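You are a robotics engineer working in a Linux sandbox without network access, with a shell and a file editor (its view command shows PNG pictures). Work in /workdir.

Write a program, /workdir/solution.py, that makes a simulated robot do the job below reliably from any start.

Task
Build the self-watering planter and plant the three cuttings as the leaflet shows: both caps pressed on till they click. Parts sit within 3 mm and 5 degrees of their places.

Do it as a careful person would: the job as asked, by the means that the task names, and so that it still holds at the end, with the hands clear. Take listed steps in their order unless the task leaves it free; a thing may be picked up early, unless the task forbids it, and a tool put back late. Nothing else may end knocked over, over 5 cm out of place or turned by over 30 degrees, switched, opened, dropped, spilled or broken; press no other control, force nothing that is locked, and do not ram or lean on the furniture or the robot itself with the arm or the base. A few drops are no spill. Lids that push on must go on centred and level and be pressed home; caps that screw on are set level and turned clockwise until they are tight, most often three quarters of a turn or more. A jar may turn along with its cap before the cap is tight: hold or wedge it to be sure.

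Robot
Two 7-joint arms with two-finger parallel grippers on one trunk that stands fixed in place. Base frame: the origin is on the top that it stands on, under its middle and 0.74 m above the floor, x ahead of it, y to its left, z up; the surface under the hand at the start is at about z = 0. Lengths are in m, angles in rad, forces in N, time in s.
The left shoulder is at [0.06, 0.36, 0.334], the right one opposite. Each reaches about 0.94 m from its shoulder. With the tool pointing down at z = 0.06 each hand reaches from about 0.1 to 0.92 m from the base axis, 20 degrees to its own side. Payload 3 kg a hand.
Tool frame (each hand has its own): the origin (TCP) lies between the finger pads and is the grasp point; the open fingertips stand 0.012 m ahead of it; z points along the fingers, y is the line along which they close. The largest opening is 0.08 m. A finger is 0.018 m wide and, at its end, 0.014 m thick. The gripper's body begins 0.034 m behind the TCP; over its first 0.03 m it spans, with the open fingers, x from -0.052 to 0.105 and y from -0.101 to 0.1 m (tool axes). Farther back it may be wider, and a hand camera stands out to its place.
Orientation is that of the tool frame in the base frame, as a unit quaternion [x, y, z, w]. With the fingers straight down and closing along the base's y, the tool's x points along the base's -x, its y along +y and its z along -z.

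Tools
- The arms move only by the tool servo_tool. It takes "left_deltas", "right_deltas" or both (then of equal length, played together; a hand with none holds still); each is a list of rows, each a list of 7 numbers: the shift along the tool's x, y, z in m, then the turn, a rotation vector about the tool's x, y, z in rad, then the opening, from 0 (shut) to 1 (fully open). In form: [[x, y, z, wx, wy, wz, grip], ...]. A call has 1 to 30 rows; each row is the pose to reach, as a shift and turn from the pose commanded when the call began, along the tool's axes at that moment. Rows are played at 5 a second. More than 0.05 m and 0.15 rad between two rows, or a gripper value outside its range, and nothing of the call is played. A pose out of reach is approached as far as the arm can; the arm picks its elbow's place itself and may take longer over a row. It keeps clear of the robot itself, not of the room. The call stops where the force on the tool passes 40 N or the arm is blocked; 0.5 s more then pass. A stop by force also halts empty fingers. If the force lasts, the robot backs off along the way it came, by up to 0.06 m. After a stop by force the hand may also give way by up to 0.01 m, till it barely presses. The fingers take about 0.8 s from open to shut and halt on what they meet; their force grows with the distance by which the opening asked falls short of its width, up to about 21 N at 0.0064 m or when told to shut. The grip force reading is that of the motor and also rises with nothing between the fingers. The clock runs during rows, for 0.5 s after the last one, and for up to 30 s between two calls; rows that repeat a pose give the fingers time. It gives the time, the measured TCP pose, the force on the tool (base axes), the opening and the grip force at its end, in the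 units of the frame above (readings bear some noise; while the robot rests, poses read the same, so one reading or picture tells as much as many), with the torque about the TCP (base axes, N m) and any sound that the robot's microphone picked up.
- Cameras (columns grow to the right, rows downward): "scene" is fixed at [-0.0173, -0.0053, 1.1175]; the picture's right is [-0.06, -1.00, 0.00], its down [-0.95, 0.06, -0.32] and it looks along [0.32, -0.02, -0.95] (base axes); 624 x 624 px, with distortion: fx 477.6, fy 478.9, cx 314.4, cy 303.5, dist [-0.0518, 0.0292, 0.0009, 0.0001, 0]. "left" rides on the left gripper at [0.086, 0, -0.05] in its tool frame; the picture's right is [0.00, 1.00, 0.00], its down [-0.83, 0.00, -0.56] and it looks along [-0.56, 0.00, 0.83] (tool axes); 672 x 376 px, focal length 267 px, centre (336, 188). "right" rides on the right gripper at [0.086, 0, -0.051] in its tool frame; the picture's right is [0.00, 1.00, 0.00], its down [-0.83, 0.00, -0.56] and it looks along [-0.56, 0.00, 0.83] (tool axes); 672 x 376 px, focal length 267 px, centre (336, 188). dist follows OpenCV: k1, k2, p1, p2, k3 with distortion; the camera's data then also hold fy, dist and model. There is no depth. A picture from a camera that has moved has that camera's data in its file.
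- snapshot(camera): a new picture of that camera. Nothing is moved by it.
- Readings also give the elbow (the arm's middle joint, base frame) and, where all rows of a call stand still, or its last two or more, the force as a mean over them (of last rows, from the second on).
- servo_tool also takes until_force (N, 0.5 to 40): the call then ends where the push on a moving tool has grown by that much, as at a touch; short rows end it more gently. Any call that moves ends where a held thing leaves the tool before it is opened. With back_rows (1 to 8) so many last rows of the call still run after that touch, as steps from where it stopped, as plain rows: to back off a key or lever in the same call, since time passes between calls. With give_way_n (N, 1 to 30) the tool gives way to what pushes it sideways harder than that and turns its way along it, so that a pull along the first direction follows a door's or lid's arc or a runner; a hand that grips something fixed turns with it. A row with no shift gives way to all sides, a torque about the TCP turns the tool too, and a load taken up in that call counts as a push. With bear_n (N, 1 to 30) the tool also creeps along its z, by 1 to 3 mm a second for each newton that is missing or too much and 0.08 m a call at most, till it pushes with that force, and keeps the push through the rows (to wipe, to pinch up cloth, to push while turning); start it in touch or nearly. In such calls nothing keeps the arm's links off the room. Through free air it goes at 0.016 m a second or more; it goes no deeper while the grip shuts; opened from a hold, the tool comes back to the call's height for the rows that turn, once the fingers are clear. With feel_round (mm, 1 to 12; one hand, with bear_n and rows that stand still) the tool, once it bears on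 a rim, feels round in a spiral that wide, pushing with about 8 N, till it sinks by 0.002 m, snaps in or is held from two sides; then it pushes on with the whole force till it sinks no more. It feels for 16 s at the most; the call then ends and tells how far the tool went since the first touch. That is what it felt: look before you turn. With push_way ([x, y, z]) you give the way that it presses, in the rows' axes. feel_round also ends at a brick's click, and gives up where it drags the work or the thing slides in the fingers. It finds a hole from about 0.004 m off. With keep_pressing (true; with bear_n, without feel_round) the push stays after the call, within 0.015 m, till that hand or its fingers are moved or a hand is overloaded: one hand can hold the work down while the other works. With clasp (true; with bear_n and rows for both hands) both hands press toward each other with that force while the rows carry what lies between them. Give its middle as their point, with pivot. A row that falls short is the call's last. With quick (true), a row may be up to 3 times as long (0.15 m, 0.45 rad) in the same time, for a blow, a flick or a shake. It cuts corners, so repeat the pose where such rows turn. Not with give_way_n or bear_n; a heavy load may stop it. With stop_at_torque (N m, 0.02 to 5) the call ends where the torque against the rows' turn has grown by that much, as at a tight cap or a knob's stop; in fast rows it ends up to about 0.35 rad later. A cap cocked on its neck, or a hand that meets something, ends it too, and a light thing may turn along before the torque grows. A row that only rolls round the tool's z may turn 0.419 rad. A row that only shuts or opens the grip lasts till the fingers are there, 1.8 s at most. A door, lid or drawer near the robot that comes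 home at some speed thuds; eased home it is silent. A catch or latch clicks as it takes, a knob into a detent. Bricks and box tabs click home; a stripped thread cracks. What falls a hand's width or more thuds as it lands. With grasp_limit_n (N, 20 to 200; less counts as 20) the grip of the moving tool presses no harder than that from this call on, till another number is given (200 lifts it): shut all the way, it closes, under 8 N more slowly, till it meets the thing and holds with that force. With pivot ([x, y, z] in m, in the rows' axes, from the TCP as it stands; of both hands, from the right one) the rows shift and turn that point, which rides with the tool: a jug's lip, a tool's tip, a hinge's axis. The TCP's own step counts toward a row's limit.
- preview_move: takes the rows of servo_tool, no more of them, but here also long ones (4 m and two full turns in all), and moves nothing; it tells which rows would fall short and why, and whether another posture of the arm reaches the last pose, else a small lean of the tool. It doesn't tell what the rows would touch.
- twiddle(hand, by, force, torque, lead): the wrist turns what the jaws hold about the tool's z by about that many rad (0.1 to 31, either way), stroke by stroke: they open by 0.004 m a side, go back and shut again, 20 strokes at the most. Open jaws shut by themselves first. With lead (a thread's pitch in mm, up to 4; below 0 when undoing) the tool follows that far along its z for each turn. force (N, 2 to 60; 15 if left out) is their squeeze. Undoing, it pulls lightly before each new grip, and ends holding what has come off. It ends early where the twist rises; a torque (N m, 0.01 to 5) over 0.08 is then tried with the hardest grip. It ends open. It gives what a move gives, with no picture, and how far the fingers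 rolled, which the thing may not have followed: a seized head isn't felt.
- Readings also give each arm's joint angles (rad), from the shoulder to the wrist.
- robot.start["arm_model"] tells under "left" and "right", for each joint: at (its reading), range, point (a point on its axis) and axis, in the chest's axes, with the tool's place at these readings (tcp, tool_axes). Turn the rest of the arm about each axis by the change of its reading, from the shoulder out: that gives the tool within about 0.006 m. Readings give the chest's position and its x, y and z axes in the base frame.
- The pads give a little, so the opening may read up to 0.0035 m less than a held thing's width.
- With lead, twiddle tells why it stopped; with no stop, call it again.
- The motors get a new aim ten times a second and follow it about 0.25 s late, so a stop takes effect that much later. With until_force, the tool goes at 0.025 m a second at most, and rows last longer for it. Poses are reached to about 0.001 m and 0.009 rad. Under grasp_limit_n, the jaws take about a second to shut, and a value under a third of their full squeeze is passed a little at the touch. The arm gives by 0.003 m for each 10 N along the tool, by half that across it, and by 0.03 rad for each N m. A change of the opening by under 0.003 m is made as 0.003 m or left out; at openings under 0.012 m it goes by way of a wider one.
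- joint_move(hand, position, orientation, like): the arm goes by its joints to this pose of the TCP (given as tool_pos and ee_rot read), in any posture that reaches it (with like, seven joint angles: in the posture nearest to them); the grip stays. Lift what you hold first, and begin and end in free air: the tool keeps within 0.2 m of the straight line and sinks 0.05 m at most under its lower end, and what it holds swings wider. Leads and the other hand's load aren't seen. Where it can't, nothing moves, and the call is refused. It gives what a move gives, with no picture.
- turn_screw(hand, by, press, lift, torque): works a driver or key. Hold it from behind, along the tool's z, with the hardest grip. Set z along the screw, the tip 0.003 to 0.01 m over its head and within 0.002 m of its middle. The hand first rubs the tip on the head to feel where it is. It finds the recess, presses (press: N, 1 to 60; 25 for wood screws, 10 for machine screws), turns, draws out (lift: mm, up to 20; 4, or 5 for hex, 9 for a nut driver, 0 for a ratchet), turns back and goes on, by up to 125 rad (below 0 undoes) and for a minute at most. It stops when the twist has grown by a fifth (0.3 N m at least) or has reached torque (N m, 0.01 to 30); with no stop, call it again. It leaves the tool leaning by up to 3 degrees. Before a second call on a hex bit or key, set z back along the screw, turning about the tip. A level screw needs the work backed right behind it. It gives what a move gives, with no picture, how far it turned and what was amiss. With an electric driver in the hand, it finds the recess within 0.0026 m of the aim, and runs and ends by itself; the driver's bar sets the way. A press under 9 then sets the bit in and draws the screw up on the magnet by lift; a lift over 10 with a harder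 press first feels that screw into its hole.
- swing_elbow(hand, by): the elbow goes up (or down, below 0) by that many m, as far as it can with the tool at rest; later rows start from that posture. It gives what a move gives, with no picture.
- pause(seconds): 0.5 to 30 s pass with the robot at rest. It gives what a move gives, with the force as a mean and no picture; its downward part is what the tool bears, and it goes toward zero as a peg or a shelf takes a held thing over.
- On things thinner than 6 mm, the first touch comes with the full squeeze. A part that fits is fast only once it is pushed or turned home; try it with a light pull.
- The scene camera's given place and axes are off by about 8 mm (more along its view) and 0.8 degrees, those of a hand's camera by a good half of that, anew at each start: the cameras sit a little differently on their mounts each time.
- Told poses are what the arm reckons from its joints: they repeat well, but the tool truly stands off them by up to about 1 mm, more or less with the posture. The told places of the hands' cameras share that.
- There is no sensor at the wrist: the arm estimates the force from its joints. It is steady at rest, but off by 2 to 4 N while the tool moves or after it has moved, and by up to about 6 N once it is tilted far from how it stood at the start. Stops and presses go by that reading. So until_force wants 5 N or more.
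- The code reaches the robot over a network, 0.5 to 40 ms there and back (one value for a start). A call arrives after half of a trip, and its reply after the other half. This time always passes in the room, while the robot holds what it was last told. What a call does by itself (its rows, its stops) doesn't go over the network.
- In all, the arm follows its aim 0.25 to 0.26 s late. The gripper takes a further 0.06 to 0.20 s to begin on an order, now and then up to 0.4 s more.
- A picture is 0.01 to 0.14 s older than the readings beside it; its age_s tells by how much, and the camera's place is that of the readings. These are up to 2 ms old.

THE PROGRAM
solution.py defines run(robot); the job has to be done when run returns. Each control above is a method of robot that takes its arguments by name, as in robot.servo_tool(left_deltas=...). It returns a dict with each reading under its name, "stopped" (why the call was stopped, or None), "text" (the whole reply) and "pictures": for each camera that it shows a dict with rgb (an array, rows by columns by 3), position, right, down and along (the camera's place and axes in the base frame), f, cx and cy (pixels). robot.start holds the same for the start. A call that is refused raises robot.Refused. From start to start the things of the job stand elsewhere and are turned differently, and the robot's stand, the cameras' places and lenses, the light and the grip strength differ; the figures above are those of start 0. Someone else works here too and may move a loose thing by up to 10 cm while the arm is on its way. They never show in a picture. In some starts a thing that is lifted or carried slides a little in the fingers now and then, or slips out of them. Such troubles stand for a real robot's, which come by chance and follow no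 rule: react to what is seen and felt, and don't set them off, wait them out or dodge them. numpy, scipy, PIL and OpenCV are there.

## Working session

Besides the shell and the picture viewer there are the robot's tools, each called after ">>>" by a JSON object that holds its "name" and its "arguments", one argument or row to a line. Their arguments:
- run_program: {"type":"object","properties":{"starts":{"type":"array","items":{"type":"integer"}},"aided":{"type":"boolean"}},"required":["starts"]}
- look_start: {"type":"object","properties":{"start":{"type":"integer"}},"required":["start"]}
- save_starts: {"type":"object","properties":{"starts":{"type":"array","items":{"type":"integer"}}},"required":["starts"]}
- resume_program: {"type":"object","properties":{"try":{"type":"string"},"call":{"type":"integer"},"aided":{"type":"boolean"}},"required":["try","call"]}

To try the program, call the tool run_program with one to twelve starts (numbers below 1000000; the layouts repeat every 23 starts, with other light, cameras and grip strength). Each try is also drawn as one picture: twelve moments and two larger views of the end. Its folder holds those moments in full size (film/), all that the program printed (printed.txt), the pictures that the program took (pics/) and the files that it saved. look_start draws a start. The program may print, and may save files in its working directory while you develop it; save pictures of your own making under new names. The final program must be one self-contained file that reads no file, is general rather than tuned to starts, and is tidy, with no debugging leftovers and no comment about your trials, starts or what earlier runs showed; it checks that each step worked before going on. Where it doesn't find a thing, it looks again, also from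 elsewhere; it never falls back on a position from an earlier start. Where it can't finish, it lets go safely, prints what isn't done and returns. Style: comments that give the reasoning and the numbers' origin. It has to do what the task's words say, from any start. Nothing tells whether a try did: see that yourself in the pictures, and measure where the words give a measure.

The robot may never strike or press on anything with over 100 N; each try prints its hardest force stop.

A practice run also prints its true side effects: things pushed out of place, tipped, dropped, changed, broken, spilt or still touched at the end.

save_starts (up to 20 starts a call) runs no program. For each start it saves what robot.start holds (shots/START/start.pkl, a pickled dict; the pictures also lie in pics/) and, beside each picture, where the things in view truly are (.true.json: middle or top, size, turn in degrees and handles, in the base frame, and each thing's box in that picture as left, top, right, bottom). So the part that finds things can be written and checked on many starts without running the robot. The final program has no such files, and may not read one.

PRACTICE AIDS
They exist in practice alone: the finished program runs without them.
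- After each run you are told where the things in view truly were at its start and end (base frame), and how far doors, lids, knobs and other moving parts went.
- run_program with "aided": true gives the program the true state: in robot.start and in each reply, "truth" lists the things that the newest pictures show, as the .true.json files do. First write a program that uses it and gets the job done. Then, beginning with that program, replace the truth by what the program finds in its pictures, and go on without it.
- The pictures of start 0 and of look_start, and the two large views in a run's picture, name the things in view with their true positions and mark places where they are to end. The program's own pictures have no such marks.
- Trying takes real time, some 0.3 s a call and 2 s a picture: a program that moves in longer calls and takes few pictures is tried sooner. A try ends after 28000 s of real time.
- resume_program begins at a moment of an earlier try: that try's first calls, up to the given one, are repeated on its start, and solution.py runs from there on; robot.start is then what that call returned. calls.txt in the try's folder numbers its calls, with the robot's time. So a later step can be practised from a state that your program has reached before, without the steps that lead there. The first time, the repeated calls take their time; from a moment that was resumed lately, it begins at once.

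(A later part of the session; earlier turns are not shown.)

```bash
cd /workdir && cat src/h_job.py
```

```text
# ----------------------------------------------------------------------------- the job

CAPS = (FILLER_CAP, GAUGE_CAP)
TOUCH = 6       # N; the force reading strays by up to 4 N while the tool moves


class Step:
    """One part's place: at this point (mm) in the frame of the thing that the step base has fitted.
    From where the part first meets its hole or neck it sinks by sink; from above all round it, by
    depth. It has gone in once it stands no more than proud over its place. A part that its hole
    does not centre may be left as far off as play."""

    def __init__(self, shape, base, at, sink=0, depth=None, proud=3, play=np.inf):
        self.shape, self.base, self.at = shape, base, np.array(at) * MM
        self.sink, self.lift = sink * MM, (depth or sink) * MM + HOVER
        self.proud, self.play = proud * MM, play * MM
        self.thing = None

    @property
    def guide(self):
        """The thing by which the place is measured. So that the play of pot and cutting does not
        add up, a cutting goes by the deck."""
        return (self.base.base if self.shape is CUTTING else self.base).thing

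    @property
    def seat(self):
        base = self.base.thing.pose if self.base.thing else self.base.seat
        return base @ pose_of(self.at)

    @property
    def place(self):
        return Place(self.seat, self.lift, self.shape.turns)

    def holds(self, thing):
        """Whether the thing is down in this place. A part that has missed its hole stands at least
        7 mm too high. Only a cutting is free to turn, and the task allows 5 degrees."""
        off = inverse(self.place.nearest(self.shape, thing.pose)) @ thing.pose
        rise = np.abs((placed(off, self.shape.corners) - self.shape.corners)[:, 2]).max()
        return bool(rise < 0.004 and np.hypot(*off[:2, 3]) < (0.01 if self.shape is DECK else 0.005)
                    and tilt_of(off) < 5 * DEG and abs(yaw_of(off)) < 3.5 * DEG)

    def miss(self, thing):
        """How far the thing's middle is off to the side."""
        return np.hypot(*(thing.middle - placed(self.seat, self.shape.middle))[:2])

    def met_by(self, thing):
        """Whether the thing may stay as it is. A millimetre is allowed for the measurement."""
        return self.holds(thing) and self.miss(thing) < self.play + 0.001


def leaflet_steps(trough):
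    """The steps in the leaflet's order. A cutting's lower leaf points to the end with the gauge.
    The deck is only 2.5 mm high at its middle when one side is caught on the rim; caps stand
    2 mm high till they click. Of the task's 3 mm, up to 1.5 go to the deck's play in the trough.
    An arch rocks by up to 2 mm for a while, and stays 4 mm off if it tips to the end of its play."""
    start = Step(TROUGH, None, (0, 0, 0))
    start.thing = trough
    deck = Step(DECK, start, (0, 0, 53), sink=7, proud=1.8)
    pots = [Step(POT, deck, (*place, -13), sink=25) for place in POT_PLACES]
    tube = Step(TUBE, deck, (*GAUGE_PLACE, -45), sink=57)
    return [*[Step(WICK, start, (*place, 8), sink=12, depth=52) for place in POT_PLACES],
            deck, Step(FILLER_CAP, deck, (*FILLER_PLACE, 14), sink=11, proud=4), *pots,
            tube, Step(FLOAT, tube, (0, 0, 4), sink=91),
            Step(GAUGE_CAP, tube, (0, 0, 87), sink=8, depth=22, proud=4),
            *[Step(ARCH, deck, (*place, 12), sink=20, play=2) for place in ARCH_PLACES],
            *[Step(CUTTING, pot, (0, 0, 4), sink=36, play=1.2) for pot in pots]]


class Builder(Crew):
    """Carries out the steps."""

    def __init__(self, robot):
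        super().__init__(robot)
        self.steps = leaflet_steps(self.trough)
        self.checked = False    # the whole planter has been looked at since the last move

    # -- handling

    def enter(self, arm, way):
        self.planner.tried.append((arm, way.goal))
        self.travel(arm, way.gate_joints, way.gate)
        arm.way = way

    def lift(self, arm):
        """Straight up to the top of the hand's way."""
        arm.move(moved(arm.aim, max(arm.way.above[2, 3] - arm.aim[2, 3], 0.001) * UP), pace=0.25)

    def leave(self, arm):
        """Up and out of the hand's way, into free air."""
        if arm.aim[2, 3] < arm.way.above[2, 3] - 0.003:
            self.lift(arm)
        way, arm.way = arm.way, None
        arm.move(way.gate, pace=0.5)

    def measure_hold(self, arm, view):
        """Fits the held thing to the view. Between the flat pads it can only slide along them, turn
        about the line along which they close and, where it is round, roll. Mostly it has not, so a
        larger slide has to fit clearly better."""
        thing, trials = arm.load, []
        _, _, along, point = (arm.hold @ arm.grip.frame)[:3].T
        frame = view.tool @ pose_of(point) @ turn(y=np.arctan2(along[0], along[2]))
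        for slide, handicap in ((0.0005, 0), (0.003, 0.08), (0.007, 0.15)):
            thing.pose = view.tool @ arm.hold
            roll = 0.015 + 12 * slide * (thing.shape is not DECK)
            spread = [slide, 0.0005, slide, 0.015, 0.01 + 15 * slide, roll]
            support, count = align(thing, [view], self.others(), spread, 0.001 + 2 * slide, frame=frame)
            change = inverse(view.tool) @ thing.pose @ inverse(arm.hold)  # DEV
            note('  hold', slide / MM, support, count, change[:3, 3] / MM, rotation_vector(change[:3, :3]) / DEG, 'err', Dev.err(thing))  # DEV
            # A few edges are soon matched by chance, so they count for less.
            trials.append((support * count / (count + 15) - handicap, inverse(view.tool) @ thing.pose))
            if trials[-1][0] > 0.75:
                break
        support, hold = max(trials, key=lambda trial: trial[0])
        arm.hold = hold if support > 0.33 else arm.hold
        thing.pose = view.tool @ arm.hold

    def pick(self, plan):
        """Takes the thing. It is measured from three heights on the way, as it may have been moved."""
        arm, thing, way = plan.arm, plan.thing, plan.pick
        expected, views = thing.pose, []
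        Dev.tag = 'pick ' + thing.shape.name  # DEV
        self.stand_aside(self.planner.other(arm), plan.aside)
        arm.set_opening(plan.grip.openings[0])
        self.enter(arm, way)
        for slide in (0.003, 0.002):
            views.append(self.look(arm))
            there = self.measure(thing, views[-1:], slide) and self.measure(thing, views, slide)
            thing.lost = not there or gap_between(thing.pose, expected)[0] > 0.012
            if any(other.lost for other in self.things):
                self.planner.tried.pop()
                raise Trouble("something is not where it was")
            arm.move(moved(thing.pose @ inverse(expected) @ way.goal, way.lift * UP))
        thing.set_here = False
        if arm.lower(way.lift, 0.004, TOUCH + 2):
            thing.sure = False
            raise Trouble(f"the fingers met something on their way to the {thing.shape.name}")
        self.measure(thing, views + [self.look(arm)], 0.001)
        # 20 N is the gentlest grip that there is; 200 lifts the limit.
        arm.set_opening(0, grasp_limit_n=20 if thing.shape is CUTTING else 200)
        note('  width', arm.width / MM)  # DEV
        if not -0.005 < arm.width - plan.grip.width < 0.003:    # the pads give by up to 3.5 mm
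            thing.sure = thing.lost     # either way it is looked for close by
            raise Trouble(f"the fingers did not close on the {thing.shape.name}")
        # Closing has drawn the grip's point into the middle between the pads.
        hold = inverse(arm.pose) @ thing.pose
        arm.hold = moved(hold, [0, -placed(hold, plan.grip.point)[1], 0])
        arm.load, arm.grip, arm.origin = thing, plan.grip, Place(thing.pose, thing.lift)
        thing.held, thing.lost = True, False
        self.lift(arm)
        Dev.tag = 'lifted ' + thing.shape.name  # DEV
        self.measure_hold(arm, self.look(arm))
        self.leave(arm)
        self.planner.tried.pop()

    def put(self, arm, way, place, step=None):
        """Sets the held thing into the place, which is the step's if there is one, and lets go."""
        thing, sink = arm.load, step.sink if step else max(place.lift - HOVER, 0.005)
        self.enter(arm, way)
        for _ in range(3):
            # The part and its place are measured in the same pictures, so that errors cancel.
            Dev.tag = 'hover ' + thing.shape.name  # DEV
            arm.move(way.above, pace=0.5)
            for height in (sink + 0.008, sink + 0.003):
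                view = self.look(arm)
                self.measure_hold(arm, view)
                if step and (step.guide.lost or not self.measure(step.guide, [view], 0.001)):
                    step.guide.lost = True
                    raise Trouble(f"the {step.guide.shape.name} is not where it was")
                goal = (step.place if step else place).nearest(thing.shape, way.goal @ arm.hold) @ inverse(arm.hold)
                if not self.planner.allows(goal, arm.grip.openings[1]):
                    raise Trouble(f"the {thing.shape.name} has slid too far in the fingers")
                arm.move(moved(goal, (arm.aim[2, 3] - goal[2, 3]) * UP), moved(goal, height * UP), pace=0.15)
            arm.snapped = False
            if self.feed(arm, goal, sink, step):
                break
            self.lift(arm)
        else:
            if step:
                step.base.thing.sure = False
            raise Trouble(f"the {thing.shape.name} does not go into its place")
        thing.pose = moved(goal, (arm.pose - goal)[:3, 3] * [1, 1, 0]) @ arm.hold
        thing.lift, thing.clicked, thing.presses = max(way.lift, PICK_LIFT), arm.snapped, 0
        arm.load, thing.held, thing.set_here = None, False, True
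        self.let_go(arm, thing, step)
        for _ in range(3):
            if step and thing.sure and step.miss(thing) > step.play:
                self.centre(arm, thing, step)
        self.leave(arm)
        if step and thing.sure:
            self.planner.tried.clear()

    def let_go(self, arm, thing, step):
        """Opens the fingers, lifts them off, and looks whether the thing has stayed in its place.
        What is under strain follows one finger, so the fingers first give it just 2 mm each."""
        thing.sure = False
        arm.set_opening(arm.grip.width + 0.0042)
        if thing.shape is TUBE and thing.standing and not step:
            arm.lower(0.003, 0.001, TOUCH)      # if its collar rests on the pads, it stays hanging on one
        arm.set_opening(arm.grip.openings[1])
        self.lift(arm)
        Dev.tag = 'left ' + thing.shape.name  # DEV
        views = [self.look(arm)]
        thing.sure = self.sits(thing, step, views) if step else self.measure(thing, views, 0.002)
        note('  TRUE', Dev.rec(thing), step and step.miss(thing) / MM)  # DEV

    def centre(self, arm, thing, step):
        """Takes the thing that the hand has just left, and sets it in the middle of its place. A
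        cutting may have missed by chance or for hanging aslant, so half the miss is allowed for."""
        seat = step.place.nearest(thing.shape, thing.pose)
        if thing.shape is CUTTING:
            arm.hold = moved(arm.hold, arm.hold[:3, :3] @ ((inverse(seat) @ thing.pose)[:3, 3] * [0.5, 0.5, 0]))
        grasp, goal = thing.pose @ inverse(arm.hold), seat @ inverse(arm.hold)
        note('  centre', step.miss(thing) / MM)  # DEV
        thing.sure = False
        arm.move(moved(grasp, arm.way.lift * UP), pace=0.25)
        if not arm.lower(arm.way.lift, 0.004, TOUCH):
            arm.set_opening(0)
            arm.move(moved(grasp, 0.003 * UP), moved(goal, 0.003 * UP), pace=0.05)
            arm.lower(0.006, 0.001, TOUCH)
            note('  refed', (arm.pose - goal)[:3, 3] / MM, arm.force)  # DEV
            thing.pose = goal @ arm.hold
            self.let_go(arm, thing, step)

    def feed(self, arm, goal, sink, step):
        """Lowers the held thing, from just over its hole, till it bears. True if it is then home.
        Where it stops short, it stands on the rim, and the hand feels round for the hole."""
        def height():
            return arm.pose[2, 3] - goal[2, 3]

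        proud = step.proud if step else 0.004
        touched = arm.lower(0.006, 0.001, TOUCH) or arm.lower(sink + 0.003, 0.0015, TOUCH)
        note('  fed', touched, (arm.pose - goal)[:3, 3] / MM, arm.force)  # DEV
        if height() > proud:
            arm.play([arm.aim] * 3, bear_n=8, feel_round=3, push_way=(-arm.aim[2, :3]).tolist())
            note('  felt', (arm.pose - goal)[:3, 3] / MM, arm.force)  # DEV
        if height() < proud:
            return touched or not step
        # It may have slid up between the fingers, or down.
        hold = arm.hold
        self.measure_hold(arm, self.look(arm))
        return (arm.pose @ arm.hold - goal @ hold)[2, 3] < proud

    def sits(self, thing, step, views):
        """Whether the views show the thing in the step's place. An arch may lean in its sockets by
        up to 3 degrees."""
        shape, others = thing.shape, self.others(thing)
        seat = step.place.nearest(thing.shape, thing.pose)  # DEV
        trials = [Thing(shape, thing.pose @ turn(x=tip * DEG)) for tip in ((0, -2.5, 2.5) if shape is ARCH else (0,))]
        if shape is CUTTING and len(views) > 1:
            spin_by_leaves(trials[0], views, others, self.planner.table)
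        lean = 0.025 if shape in (ARCH, DECK) else 0.008
        spin = 0.08 if shape is CUTTING else 0.002 / shape.extent * bool(shape.turns)
        fits = [align(trial, views, others, [0.001, 0.001, 0.002, lean, lean, spin],
                      0.004 + lean * shape.height, frame=thing.pose) for trial in trials]
        (support, count), trial = max(fits), trials[fits.index(max(fits))]
        colour = colour_shown(trial, views, others)
        note('  sits', thing.shape.name, support, count, colour, (trial.pose - seat)[:3, 3] / MM, gap_between(trial.pose, seat)[1] / DEG, 'err', Dev.err(trial))  # DEV
        if count >= 20 and not (borne_out(support, colour) and step.holds(trial)):
            return False
        thing.pose = trial.pose if count >= 20 else thing.pose
        return True

    def push(self, arm, way, place):
        """Pushes a thing along with the held tube, and puts the tube away."""
        thing = place.thing
        self.enter(arm, way)
        arm.move(way.above, pace=0.5)
        Dev.tag = 'push ' + thing.shape.name  # DEV
        view = self.look(arm)
        self.measure_hold(arm, view)
        if thing.lost or not self.measure(thing, [view], 0.002):
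            thing.lost = True
            raise Trouble(f"the {thing.shape.name} is not where it was")
        goal = moved(way.goal, (Push(thing, place.shift).pose - way.goal @ arm.hold)[:3, 3])
        arm.move(moved(goal, way.lift * UP), pace=0.25)
        thing.sure = thing.set_here = False     # it is looked for round the push's end
        if not arm.lower(way.lift, 0.003, TOUCH):
            arm.creep(place.shift, 0.003, TOUCH)
            thing.pose = moved(thing.pose, 0.9 * (arm.pose - goal)[:3, 3] * [1, 1, 0])
            note('  pushed', (arm.pose - goal)[:3, 3] / MM, arm.force)  # DEV
            arm.move(goal, pace=0.25)
            self.look(arm)  # DEV
        self.leave(arm)
        self.set_aside(arm)

    def press(self, cap):
        """Presses the cap with the shut fingertips, harder each time, till it is heard to snap."""
        arm, way, aside = self.planner.poke(cap)
        Dev.tag = 'press ' + cap.shape.name  # DEV
        self.stand_aside(self.planner.other(arm), aside)
        arm.set_opening(0)
        self.enter(arm, way)
        before = cap.pose
        self.measure(cap, [self.look(arm)], 0.001)
        above = moved(way.above, (cap.pose - before)[:3, 3])
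        arm.move(above, pace=0.3)
        arm.snapped = False
        # The arm gives 3 mm for each 10 N and stops 0.25 s late, so longer strides press harder.
        arm.lower(way.lift + 0.004, 0.002, TOUCH)
        note('  touch', (arm.pose - way.goal)[:3, 3] / MM, arm.force)  # DEV
        for force, stride in ((15, 0.001), (25, 0.001), (35, 0.001), (40, 0.002)):
            if not arm.snapped:
                arm.lower(0.016, stride, force)
                note('  pressed', force, (arm.pose - way.goal)[:3, 3] / MM, arm.force, arm.snapped)  # DEV
                arm.move(above, pace=0.25)
        cap.clicked, cap.presses = arm.snapped, cap.presses + (not arm.snapped)
        self.leave(arm)
        if not cap.clicked:
            raise Trouble(f"the {cap.shape.name} did not click")

    # -- when something has gone wrong

    def set_aside(self, arm, skip=0):
        """Puts the held thing on a free spot or back where it was, passing over so many of these
        places. If there is no such way, it is lowered where it is till it bears."""
        thing = arm.load
        thing.pose = arm.pose @ arm.hold
        attitudes = [True] if thing.shape is DECK else [True] * (thing.standing and thing.shape.stands) + [False]
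        places = [Place(thing.set_down(spot, upright), HOVER, 0, spot=True)
                  for upright in attitudes for spot in self.planner.free_spots(thing)]
        for place in places + [arm.origin] if thing.shape.stands else [arm.origin] + places:
            way = self.planner.way_down(arm, place)
            skip -= bool(way)
            if skip < 0:
                self.put(arm, way, place)
                thing.sure = thing.set_here = False     # the trouble may have come from a false idea of it
                return
        arm.way = Way(arm.aim, 0)
        with suppress(Trouble):
            arm.lower(arm.aim[2, 3], 0.004, TOUCH)
        arm.set_opening(arm.grip.openings[0])
        self.mislay(arm)

    def mislay(self, arm):
        """Notes that the hand's load has left it and lies somewhere below."""
        thing, arm.load = arm.load, None
        thing.pose = arm.pose @ arm.hold
        thing.pose = moved(thing.pose, -thing.bottom * UP)
        thing.held, thing.lost, thing.sure, thing.lift = False, True, True, PICK_LIFT

    def recover(self):
        """Brings both hands, empty, into free air."""
        for arm in self.arms:
            for attempt in range(4):
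                try:
                    if arm.load and arm.width < arm.grip.width - 0.005:
                        self.mislay(arm)
                    if not arm.load and arm.width > arm.opening + 0.003:      # shut on something else
                        arm.set_opening(arm.width + 0.012)
                    if arm.way:
                        self.leave(arm)
                    if arm.load:
                        self.set_aside(arm, attempt if attempt < 3 else np.inf)
                except Trouble as trouble:
                    self.report(trouble)

    def report(self, trouble):
        print(f"Trouble: {trouble}.")
        note('TROUBLE', trouble); Dev.trouble()  # DEV
        if isinstance(trouble, Slip) and trouble.arm.load:
            self.mislay(trouble.arm)

    # -- the steps

    def early_move(self):
        """Parts that stand close to the trough may be hemmed in once the planter has grown. The
        plan that takes the next such part away while that is easier; or None."""
        planter = [Thing(step.shape, step.seat) for step in self.steps]
        shapes = [step.shape for step in self.steps]
        for thing in self.things:
            beside = (np.abs(placed(inverse(self.trough.pose), thing.middle)[:2]) < [0.33, 0.21]).all()
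            if beside and thing.shape.stands and not (thing.fitted or thing.shape is DECK) and thing.early_moves:
                first = shapes.index(thing.shape)
                gone = [other for other in self.things if other.shape in shapes[:first]]
                move = self.planner.early_move(thing, self.steps[first].place,
                                               planter[:first + shapes.count(thing.shape) - 1], gone)
                thing.early_moves = thing.early_moves - 1 if move else 0
                if move:
                    return move
        return None

    def advance(self, step):
        """One move toward getting the step done; or, if a part is in its place, the step's end."""
        place = step.place
        loose = [thing for thing in self.planner.all(step.shape) if not thing.fitted]
        for thing in loose:
            if step.met_by(thing) and thing.presses < 2:
                if step.shape in CAPS and not thing.clicked:
                    self.press(thing)
                if step.shape is DECK:      # feeling for the rim may have dragged the trough along
                    self.shift(self.trough, levelled(thing.pose))
                if step.shape not in (ARCH, CUTTING):
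                    thing.pose = step.seat
                step.thing, thing.fitted = thing, True
                return
        plan = (step.shape is DECK and self.early_move()) or self.planner.next_move(loose, place)
        if not plan:
            loose[0].sure = False
            raise Trouble(f"no grip is to be had on the {step.shape.name}")
        self.checked = False
        note('PLAN', plan.thing.shape.name, plan.arm.side, plan.thing.middle / MM, 'g', plan.thing.shape.grips.index(plan.grip), Dev.pit(plan.pick), Dev.pit(plan.put), plan.cost, plan.place is place or plan.place.pose[:3, 3] / MM)  # DEV
        if step.shape is DECK and plan.place is place:
            # The deck will hide the trough, so the hand measures that from the same posture beforehand.
            Dev.tag = 'before deck'  # DEV
            self.stand_aside(self.planner.other(plan.arm), plan.aside)
            self.travel(plan.arm, plan.put.gate_joints, plan.put.gate)
            self.measure(self.trough, [self.look(plan.arm)], 0.003)
        self.pick(plan)
        if isinstance(plan.place, Push):
            self.push(plan.arm, plan.put, plan.place)
        else:
            self.put(plan.arm, plan.put, plan.place, step if plan.place is place else None)

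    def check(self):
        """Looks at the finished planter from all sides. What does not seem to sit gets a closer look."""
        Dev.tag = 'check'  # DEV
        views = self.look_round(self.trough.middle + 0.06 * UP, 0.2, 0.25, 4)
        self.measure(self.planner.all(DECK)[0], views, 0.001)
        for step in self.steps:
            step.thing.sure = step.shape in (WICK, FLOAT) or self.sits(step.thing, step, views)     # those are covered
        self.checked = True

    def build(self):
        self.survey()
        troubles = 0
        for _ in range(8 * len(self.steps)):
            try:
                self.update_map()
                for step in self.steps:
                    # A part that has been knocked since is set anew, unless it is latched or carries others.
                    fast = any(other.base is step and other.thing for other in self.steps)
                    if step.thing and not (step.met_by(step.thing) or fast or step.thing.clicked):
                        step.thing.fitted, step.thing = False, None
                step = next((step for step in self.steps if not step.thing), None)
                if step:
                    self.advance(step)
                elif self.checked:
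                    return
                else:
                    self.check()
            except Trouble as trouble:
                troubles += 1
                if troubles > 20 or isinstance(trouble, DeadEnd):
                    raise
                self.report(trouble)
                self.recover()

    def finish(self):
        """Leaves the hands empty and clear, and tells what is not done."""
        self.recover()
        for arm in self.arms:
            with suppress(Trouble):
                self.stand_aside(arm, self.planner.rest(arm))
        left = [step.shape.name for step in self.steps if not (step.thing and step.holds(step.thing))]
        print(f"Not done: {', '.join(left)}." if left else "The planter is built and planted.")


def run(robot):
    builder = Builder(robot)
    Dev.things = lambda: builder.things  # DEV
    try:
        builder.build()
    except Exception as trouble:    # whatever it is, the hands still have to let go safely
        note(traceback.format_exc())  # DEV
        builder.report(trouble)
    builder.finish()
```

```bash
cd /workdir && cat src/b_shapes.py src/f_find.py
```

```text
# ----------------------------------------------------------------------------- the things' shapes

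def ring(radius, middle, count=40):
    angles = np.arange(count) * 2 * np.pi / count
    return np.c_[radius * np.cos(angles), radius * np.sin(angles), np.zeros(count)] + middle


class Piece:
    """A convex piece of a thing, given by its corners in mm."""

    def __init__(self, corners, colour=None):
        self.corners = np.asarray(corners, float) * MM
        self.colour = colour
        self.middle = self.corners.mean(0)
        self.extent = np.linalg.norm(self.corners - self.middle, axis=1).max()
        hull = ConvexHull(self.corners)
        self.faces = np.unique(hull.equations.round(5), axis=0)
        # Points over the surface, about 6 mm apart, for keeping clear of it.
        skin = []
        for triangle in self.corners[hull.simplices]:
            count = int(np.linalg.norm(triangle - triangle[[1, 2, 0]], axis=1).max() / 0.005) + 1
            i, j = np.triu_indices(count + 1)
            skin.append(np.c_[i, j - i, count - j] / count @ triangle)
        skin = np.vstack([self.corners, *skin])
        self.skin = skin[np.unique((skin / 0.006).round(), axis=0, return_index=True)[1]]

    def heights(self, points):
        """How far the points lie over each face."""
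        return points @ self.faces[:, :3].T + self.faces[:, 3]

    def span(self, start, ends):
        """Where the lines from start (0) through ends (1) enter and leave the piece. A line
        that misses it leaves before it enters."""
        rates = (ends - start) @ self.faces[:, :3].T
        meets = -self.heights(start) / np.where(np.abs(rates) < 1e-12, 1e-12, rates)
        return (np.where(rates < 0, meets, -np.inf).max(1),
                np.where(rates >= 0, meets, np.inf).min(1))


def lathed(*profile, at=(0, 0), colour=None):
    """A round piece from its (height, radius) pairs."""
    return Piece(np.vstack([ring(radius, [*at, height]) for height, radius in profile]), colour)


def block(xs, ys, zs):
    return Piece([[x, y, z] for x in xs for y in ys for z in zs])


def rod(start, end, radius):
    way = unit(np.subtract(end, start))
    across = np.array([[way[2], 0, -way[0]], [0, 1, 0], way])     # rods lie in the x-z plane
    section = ring(radius, [0, 0, 0], 20) @ across
    return Piece(np.vstack([section + start, section + end]))


def circle_mark(middle, radius, brighter):
    """A sharp round edge on a level face: its points, outward directions, and on which side it
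    is brighter (1 inside, -1 outside, 0 unknown)."""
    count = int(np.clip(3 * radius, 20, 48))
    return ring(radius, middle, count) * MM, ring(1, [0, 0, 0], count), np.full(count, brighter)


def line_mark(start, end, outward, count):
    return np.linspace(start, end, count) * MM, np.tile(outward, (count, 1)), np.ones(count)


class Grip:
    """A place to hold a thing by: a rod of this width through a point (mm). The pads' middles may
    lie up to leeway (mm, back and forth) along the rod from there. They close across the rod from
    any side or, where it is flat, along closing. On their way they may have to pass a wider spot.
    Second-best grips have a cost."""

    def __init__(self, point, width, leeway, along=UP, closing=None, passing=0, cost=0.0):
        self.point, self.width, self.leeway = np.array(point) * MM, width * MM, np.array(leeway) * MM
        self.openings = max(width, passing) * MM + np.array([0.014, 0.009])     # to take, to let go
        self.flat, self.cost = closing is not None, cost
        across = closing if self.flat else (0, 1, 0)
        self.frame = pose_of(self.point, np.array([np.cross(across, along), across, along]).T)

    def holds(self, side, lean, along, across):
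        """The thing's poses in the tool frame, and their costs, for numbers from 0 to 1: from
        which side the pads close, how the fingers lean about that line, and how far off the best
        spot the pads lie. They are 18 mm square, with their middles 2 mm ahead of the TCP."""
        side = 2 * np.pi * (np.floor(2 * side) / 2 if self.flat else side)
        lean, along, across = 2 * np.pi * lean, 2 * along - 1, 2 * across - 1
        brink = 0.007 * (np.abs(np.cos(lean)) + np.abs(np.sin(lean)))       # 2 mm inside their edge
        shifts = np.c_[brink * across, 0 * across, np.abs(along) * self.leeway[(along > 0).astype(int)]]
        pads = turns_about(2, side) @ moved(turns_about(1, lean), shifts)
        off = 0.6 * along ** 2 + across ** 2
        return inverse(self.frame @ pads @ pose_of([0, 0, -0.002])), self.cost + 0.7 * off + 0.6 * off ** 2


def end_grip(length):
    """A short round thing that lies can be taken by its two ends."""
    return Grip((0, 0, length / 2), length, (-4, 4), along=(1, 0, 0), closing=UP, cost=1)


class Shape:
    """A kind of thing. Its frame has z up and its origin under its middle as it stands.

    grips lists the best first. turns counts the ways that it may be turned about z in its place;
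    0 for any way. A thing that is not outlined is measured by its marks alone. solid picks the
    points (mm) of its surface by which it is looked for.
    """

    def __init__(self, name, colour, pieces, marks=(), grips=(), turns=0, outlined=True, solid=None):
        self.name, self.colour, self.pieces = name, colour, pieces
        self.marks = [np.concatenate(column) for column in zip(*marks)]
        self.grips, self.turns = grips, turns
        self.body = [piece for piece in pieces if piece.colour != "leaf"]
        self.outlined = pieces if outlined else []
        self.corners = np.vstack([piece.corners for piece in self.body])
        self.skin = np.vstack([piece.skin for piece in pieces])
        self.height = self.corners[:, 2].max()
        self.radius = np.linalg.norm(self.corners[:, :2], axis=1).max()
        self.width = np.ptp(self.corners[:, :2], axis=0).min()
        self.middle = np.array([0, 0, self.height / 2])
        # A part stands safely on the table if it is at least a sixth as wide as it is tall.
        self.stands = bool(grips and self.width > self.height / 6)
        self.extent = np.linalg.norm(self.skin - self.middle, axis=1).max()
        self.large = self.extent > 0.15
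        # Probes lie a little inside it, where pictures from any side show its colour. The halo
        # lies a little outside, where they should not.
        skin = np.vstack([piece.skin for piece in self.body])
        outward = np.vstack([piece.faces[piece.heights(piece.skin).argmax(1), :3] for piece in self.body])
        some = np.random.default_rng(0).permutation(np.flatnonzero(solid(skin / MM) if solid else skin[:, 2] > -1))
        count = int(np.clip(2000 * self.extent, 60, 200))
        self.probes = (skin - 0.0015 * outward)[some[:count]]
        if self.large:      # from above, all pictures show its colour over it and under it too
            some = some[np.abs(outward[some, 2]) < 0.9]
        halo, hull = (skin + 0.006 * outward)[some[:8 * count]], ConvexHull(self.corners).equations
        self.halo = halo[(halo @ hull[:, :3].T + hull[:, 3]).max(1) > 0.004][:count]

    @cached_property
    def sparse_skin(self):
        """Points of its skin, each as far as may be from those before: the first few will do for it."""
        chosen, apart = [], np.linalg.norm(self.skin - self.middle, axis=1)
        for _ in range(250):
            chosen.append(self.skin[apart.argmax()])
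            apart = np.minimum(apart, np.linalg.norm(self.skin - chosen[-1], axis=1))
        return np.array(chosen)


PICK_LIFT = 0.045       # straight up out of the board's deepest hole (25 mm), with room to spare


class Thing:
    def __init__(self, shape, pose):
        self.shape, self.pose = shape, pose
        self.held = False
        self.fitted = False     # sits in its place in the planter
        self.lift = PICK_LIFT   # how far straight up it has to be lifted from where it is
        self.lost = False       # it is not where its pose says
        self.sure = True        # its pose is, or was till it was lost, good enough to plan a grip
        self.set_here = False   # the robot itself has set it where it is
        self.clicked = False    # a cap that was heard to snap on
        self.presses = 0        # how often a cap was pressed in vain since it was set on
        self.early_moves = 3    # how often it may still be moved before its turn

    @property
    def pose(self):
        return self._pose

    @pose.setter
    def pose(self, pose):
        """Each measurement builds on the last, so rounding errors would grow if left in."""
        self._pose = trued(pose)

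    @property
    def middle(self):
        return placed(self.pose, self.shape.middle)

    @property
    def bottom(self):
        return placed(self.pose, self.shape.corners)[:, 2].min()

    @property
    def standing(self):
        return bool(tilt_of(self.pose) < 0.3)

    def set_down(self, spot, upright):
        """Its pose when set down on the spot, by the least turn: upright, or else on its side."""
        tilt = tilt_of(self.pose)
        wanted = 0 if upright else tilt if abs(tilt - np.pi / 2) < 0.3 else np.pi / 2
        hinge = unit(np.cross(UP, self.pose[:3, 2]) + [1e-6, 0, 0])
        pose = turn(*hinge * (wanted - tilt)) @ moved(self.pose, -self.middle)
        return moved(pose, spot - placed(pose, self.shape.corners)[:, 2].min() * UP)


# Places in the frame of the trough or the deck (mm): x runs toward the end with the gauge.
POT_PLACES = [(-115, -8), (-25, -8), (65, -8)]
GAUGE_PLACE = (140, -28)
FILLER_PLACE = (140, 28)
ARCH_PLACES = [(-105, 46), (35, 46)]
ARCH_SOCKETS = [(x + leg, y) for x, y in ARCH_PLACES for leg in (-45, 45)]

TROUGH = Shape("trough", "grey", [
    block((-175, 175), (-57, 57), (0, 5)),
    block((-180, 180), (-62.5, -57), (0, 60)), block((-180, 180), (57, 62.5), (0, 60)),
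    block((-180, -174.5), (-57, 57), (0, 60)), block((174.5, 180), (-57, 57), (0, 60)),
    *[lathed((0, 11), (20, 11), at=place) for place in POT_PLACES]], marks=[
    *[circle_mark((*place, 20), 11.2, 1) for place in POT_PLACES],
    *[circle_mark((*place, 20), 6.4, -1) for place in POT_PLACES],
    circle_mark((*GAUGE_PLACE, 18), 17.2, 1), circle_mark((*GAUGE_PLACE, 18), 11.6, -1)], outlined=False)

DECK_TOP = 12       # over the lower edge of the lip that drops into the trough
DECK = Shape("deck", "white", [
    block((-180, 180), (-62.5, 62.5), (8, DECK_TOP)), block((-173, 173), (-56, 56), (0, 8)),
    block((16, 24), (-33, 17), (DECK_TOP, 36)),
    lathed((DECK_TOP, 10.5), (25, 10.5), at=FILLER_PLACE),
    *[lathed((DECK_TOP, 8), (32, 8), at=place) for place in ARCH_SOCKETS]], marks=[
    *[line_mark((-176, side * 62.5, DECK_TOP), (176, side * 62.5, DECK_TOP), (0, side, 0), 60)
      for side in (-1, 1)],
    *[line_mark((side * 180, -59, DECK_TOP), (side * 180, 59, DECK_TOP), (side, 0, 0), 24)
      for side in (-1, 1)],
    *[circle_mark((*place, DECK_TOP), 24, -1) for place in POT_PLACES],
    circle_mark((*GAUGE_PLACE, DECK_TOP), 11.5, -1), circle_mark((*FILLER_PLACE, 25), 6.5, -1),
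    *[circle_mark((*place, 32), 4.3, -1) for place in ARCH_SOCKETS]],
    grips=[Grip((20, -3, 27), 8, (-2, 6), closing=(1, 0, 0))], turns=1, outlined=False,
    solid=lambda points: cdist(points[:, :2], [*POT_PLACES, GAUGE_PLACE]).min(1) > 27)

WICK = Shape("wick", "cream", [lathed((0, 5), (1, 6), (35, 6), (36, 5))],
             marks=[circle_mark((0, 0, 36), 5.2, 0)],
             grips=[Grip((0, 0, 29), 12, (-11, 10)), end_grip(36)])
FILLER_CAP = Shape("filler cap", "blue", [lathed((0, 16), (18, 16), (19.4, 15.4), (20, 14))],
                   grips=[Grip((0, 0, 14), 32, (-4, 7)), end_grip(20)])
POT = Shape("pot", "clay", [lathed((0, 20), (26, 23.5)), lathed((26, 28), (40, 28))],
            marks=[circle_mark((0, 0, 40), 24.5, -1)],
            grips=[Grip((0, 0, 38), 56, (-5, 5))])
# The tube is held just under its collar, where the pads lie on it over their whole height.
TUBE = Shape("gauge tube", "green", [lathed((0, 10), (1, 11), (95, 11)), lathed((82, 14), (86, 14))],
             marks=[circle_mark((0, 0, 95), 8, -1)],
             grips=[Grip((0, 0, 70), 22, (-20, 1), passing=28), Grip((0, 0, 86), 28, (-2, 3), cost=0.7),
                    Grip((0, 0, 35), 22, (-28, 12), cost=1.5)])
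FLOAT = Shape("gauge float", "red", [
    lathed((0, 5), (2, 7), (30, 7), (35, 2.6)), lathed((35, 2.6), (83, 2.6)),
    lathed((83, 2.6), (87, 6), (102, 6), (105, 4))],
    grips=[Grip((0, 0, 103), 12, (-8, 3)), Grip((0, 0, 20), 14, (-6, 6), cost=1)])
GAUGE_CAP = Shape("gauge cap", "clear", [lathed((0, 15), (34, 15), (36, 14.5), (37.5, 13), (38, 11))],
                  grips=[Grip((0, 0, 23), 30, (-8, 10)), end_grip(38)])
ARCH_LINE = [(-45, 0, 0), *[(-45 * np.cos(a), 0, 126 + 45 * np.sin(a))
                            for a in np.linspace(0, np.pi, 11)], (45, 0, 0)]
ARCH = Shape("cane arch", "cane", [rod(a, b, 4) for a, b in zip(ARCH_LINE, ARCH_LINE[1:])], grips=[
    Grip((0, 0, 170), 8, (-2, 2), along=(1, 0, 0), closing=(0, 1, 0)),
    *[Grip((x, 0, 110), 8, (-30, 10), cost=1) for x in (-45, 45)]], turns=2)
# Points round the edge of each leaf, from its stalk, and two on its midrib.
LOWER_LEAF = [
    (7.3, 2.9, 46.7), (7.9, -5.5, 47.4), (11.1, -11.1, 52.7), (16.4, -11.2, 57.9),
    (20.7, -9.8, 62.4), (25.4, -6.4, 65.4), (31.3, -1.7, 68.7), (37.9, 4.1, 72.1),
    (31.4, 9, 68.7), (24.2, 14.5, 64.9), (20.6, 16.3, 61.9), (15, 18, 56.9),
    (10.7, 17.3, 52.6), (8.3, 12.3, 48), (17.4, 3.4, 55.1), (26.7, 3.6, 62.6)]
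UPPER_LEAF = [
    (-6.2, -5.2, 60.9), (-9.2, 5.5, 63), (-11.9, 9.1, 67.9), (-15.5, 8.7, 73.7),
    (-20.7, 5.5, 78.3), (-24.5, 0.9, 82), (-29.4, -5.2, 85.3), (-34.7, -12.1, 88.1),
    (-28.6, -15.1, 84.3), (-21.7, -18.4, 79.8), (-17.5, -19.4, 77.1), (-11.8, -20.8, 70.9),
    (-6.7, -18, 65.3), (-5.3, -14.2, 61.8), (-16, -6.9, 70.4), (-25, -8.9, 78.3)]
CUTTING = Shape("cutting", "brown", [
    lathed((0, 15), (2, 16), (34, 19)), lathed((34, 5.8), (119, 5.8), (120, 5)),
    Piece(LOWER_LEAF, "leaf"), Piece(UPPER_LEAF, "leaf")],
    grips=[Grip((0, 0, 110), 12, (-8, 9)), Grip((0, 0, 24), 37, (-8, 6), cost=2)], turns=1)

# The board has recesses, 15 mm deep, for wicks, float, tube and cuttings, and four sockets.
BOARD_TOP = 20
RECESSES = [(-90, -95, 6.5), (-45, -95, 6.5), (0, -95, 6.5), (45, -95, 7.5), (95, -95, 11.5),
            (-85, -10, 17.7), (0, -10, 17.7), (85, -10, 17.7)]
BOARD = Shape("parts board", "wood", [
    block((-125, 125), (-115, 115), (0, BOARD_TOP)),
    *[lathed((BOARD_TOP, 7.5), (30, 7.5), at=(x, 85)) for x in (-107.5, -17.5, 17.5, 107.5)]],
    marks=[circle_mark((x, y, BOARD_TOP), radius, -1) for x, y, radius in RECESSES])
LEAFLET = Shape("leaflet", "print", [Piece([[x, y, z] for x in (-210, 210) for y, z in (
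    (-96, 0), (96, 0), (54, 265), (60, 262))])], solid=lambda points: (points[:, 1] < 40) & (points[:, 2] < 5))


# ----------------------------------------------------------------------------- finding things

def set_gains(arm, views):
    """Sets the camera's gains by the table. Its dull green fills a quarter of the views at least,
    and only a few small things are greener, whatever the camera's cast."""
    pixels = np.vstack([cv2.blur(view.rgb.astype(np.float32), (4, 4))[::4, ::4].reshape(-1, 3) for view in views])
    tones = np.log(pixels + DARK) @ TONES
    green = tones[np.argsort(tones[:, 1])[len(tones) // 30:len(tones) // 8]]
    table = (np.abs(tones - np.median(green, 0)) < [1, 0.09, 0.12]).all(1)
    arm.gains = (TABLE_RGB / np.median(pixels[table], 0)).astype(np.float32)


class Evidence:
    """What the views say of a colour at each point of a lattice over an area of the table: up to
    1 for each view that shows it there, down to -1 for each that shows just what the map has behind
    that point. Views in which the map's things or the robot hide the point have no say."""

    STEP = np.array([3, 3, 6]) * MM

    def __init__(self, views, colour, things, table, area, height=0.2):
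        self.corner = np.r_[area[0], 0.003]
        size = np.ceil((np.r_[area[1], height] - self.corner) / self.STEP).astype(int)
        self.votes, self.voters = np.zeros((2, *size[::-1]), np.float32)
        xs, ys = np.arange(size[0], dtype=np.float32), np.arange(size[1], dtype=np.float32)[:, None]
        for view in views:
            depths, backdrop, borders = view.backdrop(things, table)
            say = view.likeness(colour) - backdrop * (colour != "table")
            say[borders & (say > 0)] *= 0.5     # where two colours blur, they may pass for a third
            layers = np.dstack([say, depths + 0.002])
            lens = np.array([[view.focal, 0, view.centre[0]], [0, view.focal, view.centre[1]], [0, 0, 1]])
            to_pixels = lens @ (inverse(view.pose) @ pose_of(self.corner, np.diag(self.STEP)))[:3]
            for level in range(size[2]):
                warp = np.c_[to_pixels[:, :2], to_pixels[:, 2:] @ [level, 1]].astype(np.float32)
                said, limit = cv2.split(cv2.warpPerspective(
                    layers, warp, tuple(size[:2]), flags=cv2.WARP_INVERSE_MAP | cv2.INTER_NEAREST))
                depth = warp[2, 0] * xs + (warp[2, 1] * ys + warp[2, 2])
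                seen = (depth > 0.03) & (depth < limit)
                self.votes[level] += said * seen
                self.voters[level] += seen

    def at(self, poses, points):
        """The votes and the voters at a thing's points, in a row for each of its poses. Outside
        the lattice all speaks against it."""
        points = points @ poses[:, :3, :3].swapaxes(1, 2) + poses[:, None, :3, 3]
        cells = np.moveaxis((points - self.corner) / self.STEP, -1, 0)[::-1]
        cells[0] = cells[0].clip(0)
        return (map_coordinates(self.votes, cells, order=1, cval=-1),
                map_coordinates(self.voters, cells, order=1, cval=2))

    def merits(self, poses, probes, halo=()):
        """For each pose the mean say at the probes, less what speaks for the colour in the halo.
        What few views see counts for less. Only upright things stand in holes, so for any other
        pose what no view sees counts against it."""
        votes, voters = self.at(poses, probes)
        merits = (votes / (voters + 0.7) - 0.4 * (voters < 0.5) * (poses[:, 2, 2:3] < 0.98)).mean(1)
        if len(halo):
            votes, voters = self.at(poses, halo)
            merits -= (votes.clip(0) / (voters + 0.7)).mean(1)
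        return merits

    def best_points(self, count, random):
        """Points drawn from those with the best say."""
        say = self.votes / (self.voters + 1.5)
        cells = np.argwhere(say >= say.max() - 0.4 * abs(say.max()))
        return self.corner + cells[random.integers(len(cells), size=count), ::-1] * self.STEP


def table_edges(views):
    """The corners of the table (least and greatest x and y), as far as the views show it."""
    area = np.array([[-0.1, -1.2], [1.2, 1.2]])
    evidence = Evidence(views, "table", [], area, area, 0.004)
    green = (evidence.votes[0] > 0.4 * np.maximum(evidence.voters[0], 1)).astype(np.uint8)
    cells = np.argwhere(cv2.morphologyEx(green, cv2.MORPH_OPEN, np.ones((15, 15))))[:, ::-1]
    if not len(cells):
        raise Trouble("the table is not to be seen")
    corners = area[0] + np.array([cells.min(0), cells.max(0)]) * Evidence.STEP[:2]
    corners[0, 0] = min(corners[0, 0], -0.03)       # the near edge lies behind the robot's feet
    return corners


def search(shape, evidence, random, count=6000):
    """The poses of the shape that the evidence bears out best, and how well each.

    A candidate is the x and y of its middle, its height over the table, and its heading, tilt
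    and spin. Heights and tilts below 0 count as 0: most things stand upright on the table, so any
    other pose has to be borne out a little better. What is not picked up is always upright, and
    the leaflet faces the robot.
    """
    def poses_of(draws):
        lift, tilt = draws[:, [2, 4]].clip(0, [0.2, 0.3 if shape is DECK else np.pi]).T * bool(shape.grips)
        heading = 0.7 * np.sin(draws[:, 3]) - np.pi / 2 if shape is LEAFLET else draws[:, 3]
        poses = turns_about(2, heading) @ turns_about(1, tilt) @ turns_about(2, draws[:, 5] * (tilt > 0))
        lowest = (poses[:, 2, :3] @ shape.corners.T).min(1)
        return moved(poses, np.c_[draws[:, :2] - poses[:, :2, :3] @ shape.middle, lift - lowest])

    def merits(draws):
        return evidence.merits(poses_of(draws), shape.probes, shape.halo) - 0.04 * (draws[:, [2, 4]] > 0).sum(1)

    # Each first candidate has one of its probes on a point with a good say.
    draws = np.c_[np.zeros((count, 3)), random.uniform(-np.pi, np.pi, (count, 3))]
    draws[::4, 4:6 if shape is ARCH else 5] = np.pi / 2       # on its side; an arch then lies flat
    draws[:, 4] *= bool(shape.grips) and shape is not DECK
    poses = poses_of(draws)
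    probes = shape.probes[random.integers(len(shape.probes), size=count), :, None]
    draws[:, :3] = evidence.best_points(count, random) - (poses[:, :3, :3] @ probes)[..., 0] - poses[:, :3, 3]
    draws[random.uniform(size=count) < 0.6, 2] = -0.01
    merit = merits(draws)
    changes = np.r_[np.full(3, 0.002 + 0.1 * shape.extent), 0.15 if shape.large else 0.3, 0.2, 0.3]
    for generation in range(12):
        # At about the same spot, the best few of each height and tilt stay, so that rivals live on.
        keep, crowd = [], max(4 - generation // 2, 1)
        for k in np.argsort(-merit):
            alike = ((np.linalg.norm(draws[keep, :2] - draws[k, :2], axis=1) < shape.extent)
                     & (np.abs(draws[keep, 2:5:2].clip(0) - draws[k, 2:5:2].clip(0)) < [0.02, 0.5]).all(1))
            keep += [k] * bool(alike.sum() < crowd)
            if len(keep) >= 8 * crowd:
                break
        changed = draws[keep, None] + 0.8 ** generation * changes * random.normal(size=(len(keep), 50, 6))
        if shape.extent > 0.045:    # a long thing fits nearly as well when it is slid along itself
            slides = 0.7 * shape.extent * random.uniform(-1, 1, (len(keep), 20, 1))
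            changed[:, 30:] = draws[keep, None]
            changed[:, 30:, :3] += poses_of(draws[keep])[:, None, :3, 0 if shape.large else 2] * slides
        changed[:, 0] = draws[keep]
        changed[draws[keep, 4] <= 0, :, 4] = 0
        found = merits(changed.reshape(-1, 6)).reshape(len(keep), -1)
        draws, merit = changed[np.arange(len(keep)), found.argmax(1)], found.max(1)
    best = [k for k in np.argsort(-merit)[:5] if merit[k] > max(merit.max() - 0.15, 0.12)]
    return zip(poses_of(draws)[best], merit[best])


def settle(thing, views, others):
    """Fits a thing that is roughly found to its edges. Returns the share of them that is there."""
    free = bool(thing.shape.grips)
    for reach in (0.01, 0.005) if thing.shape.large else (0.005,):
        spin = reach / max(thing.shape.extent, 0.02)
        spread = np.r_[reach, reach, free * np.array([0.003, 0.05, 0.05]), spin]
        support = align(thing, views, others, spread, reach)[0]
    # What is nearly upright, or nearly on the table, is taken to be so, unless that fits clearly worse.
    askew = -1, None
    if tilt_of(thing.pose) < 0.15:
        askew = support - 0.12, thing.pose
        thing.pose = moved(thing.set_down(thing.middle * [1, 1, 0], True), thing.bottom * UP)
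    on_table = thing.bottom < 0.0025
    thing.pose = moved(thing.pose, -thing.bottom * on_table * UP)
    spread = [0.002, 0.002, 0.002 * (not on_table), 0, 0, 0.05 * (thing.shape.turns or not thing.standing)]
    plain = align(thing, views, others, spread, 0.003)[0], thing.pose
    support, thing.pose = plain if plain[0] > askew[0] else askew
    return support


def twins_of(shape, pose):
    """The poses that colour alone does not tell from this one."""
    twists = (turns_about(2, np.arange(4) * np.pi / 2) if shape is BOARD else
              turns_about(2, [0, np.pi]) if shape in (TROUGH, DECK) else
              turns_about(0, [0] if shape in (LEAFLET, ARCH, CUTTING) else [0, np.pi]))
    return pose @ moved(twists, shape.middle) @ pose_of(-shape.middle)


def spin_by_leaves(cutting, views, others, table):
    leaves = Evidence(views, "leaf", others, table, cutting.middle[:2] + [[-0.08], [0.08]])
    blades = np.vstack([piece.skin for piece in CUTTING.pieces if piece.colour == "leaf"])
    spun = cutting.pose @ turns_about(2, np.arange(90) * 4 * DEG)
    cutting.pose = spun[leaves.merits(spun, blades).argmax()]


def mouth_shown(cap, views, others):
    """The clear cap's outline is nearly the same either way round. But the rim of its mouth, from
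    11 mm out, is a tenth darker than what lies within, and its closed end is plain. Above 0 if
    the views show such a rim where this pose has the mouth, below 0 if they show none."""
    inner, rim = (placed(cap.pose, ring(radius * MM, [0, 0, 0], 60)) for radius in (9, 12.3))
    steps, weights = [0.0], [0.3]
    for view in views:
        facing = unit(cap.pose[:3, 3] - view.pose[:3, 3]) @ cap.pose[:3, 2]
        seen = view.sees(rim, others)
        if facing > 0.2 and seen.any():
            within, outside = view.sample(view.tones, view.pixels(np.array([inner[seen], rim[seen]])))[..., 0]
            steps += list((within - outside).clip(-0.15, 0.15) - 0.04)      # glints are clipped
            weights += [facing ** 2] * seen.sum()
    return np.average(steps, weights=weights)


def collar_shown(tube, views, others):
    """The tube's ends differ by little more than its collar. How well the views show the tube's
    colour where this pose has the collar stand out from its outline; from -0.5 to 0.5."""
    brim, fits = ring(12.6 * MM, 84 * MM * UP, 120), [0.5] * 5
    for view in views:
        enter, leave = TUBE.pieces[0].span(placed(inverse(tube.pose), view.pose[:3, 3]), brim)
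        points = placed(tube.pose, brim[leave < enter])
        pixels = view.pixels(points[view.sees(points, others)])
        fits += list(view.sample(view.likeness(TUBE.colour), pixels[None])[0]) if len(pixels) else []
    return np.mean(fits) - 0.5


def calibrate(trough, views):
    """Measures the trough, and how far each camera stands off its told place, in views of the
    trough from several sides. Which way round it stands shows only now."""
    arms, trials = list({view.arm: None for view in views}), []
    for pose in twins_of(TROUGH, trough.pose):
        trough.pose, supports = pose, []
        for arm in arms:
            arm.camera_error = np.eye(4)
        for shift, reach, both in ((0.006, 0.016, False), (0.003, 0.008, False), (0.002, 0.003, True)):
            supports = [align(trough, [view for view in views if both or view.arm is arm], [],
                              [shift, shift, 0, 0, 0, 0.02], reach, calibrate=arm)[0] for arm in arms]
        trials.append((min(supports), trough.pose, [arm.camera_error for arm in arms]))
    support, trough.pose, errors = max(trials, key=lambda trial: trial[0])
    for arm, error in zip(arms, errors):
        arm.camera_error = error
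    return support


def find(shape, views, things, table, area, random, likely=None):
    """A thing of this shape that the views show in the area and that is not among the things on
    the map; or None. Both its colour and its edges have to be there. Against a pose that is
    likely beforehand, any other has to fit much better."""
    height = 0.03 if shape is LEAFLET else max(shape.height + 0.08, 0.15)
    # In a dim picture the deck could pass for the trough that it covers.
    behind = [thing for thing in things if (shape, thing.shape) != (DECK, TROUGH)]
    evidence = Evidence(views, shape.colour, behind, table, area, height)
    best, best_merit = None, 0.8
    find.log = []  # DEV
    candidates = [(twin, merit) for pose, merit in search(shape, evidence, random) for twin in twins_of(shape, pose)
                  if twin[2, 2] > -0.7 or shape not in (ARCH, CUTTING, FLOAT)]      # these cannot stand on their heads
    if likely is not None:
        candidates.append((likely, evidence.merits(likely[None], shape.probes, shape.halo)[0] + 0.15))
    for pose, merit in candidates:
        thing = Thing(shape, pose)
        if shape is CUTTING:
            spin_by_leaves(thing, views, things, table)
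        # A thing is rather upright than on its side, and rather so than upside down.
        whole = 2 * merit + settle(thing, views, things) + 0.05 * thing.pose[2, 2]
        if shape is GAUGE_CAP:
            whole += 3 * mouth_shown(thing, views, things)
        if shape is TUBE:
            whole += 0.6 * collar_shown(thing, views, things)
        find.log.append((whole, merit, *thing.middle / MM, tilt_of(thing.pose) / DEG))  # DEV
        if whole > best_merit:
            best, best_merit = thing, whole
    if best:
        # From afar, only plain cases are taken for sure. Leaves and the clear cap's mouth need a close look.
        best.sure = (best_merit > 1.3 and tilt_of(best.pose) < 0.01 and best.bottom < 0.025
                     and shape not in (CUTTING, GAUGE_CAP))
    return best
```

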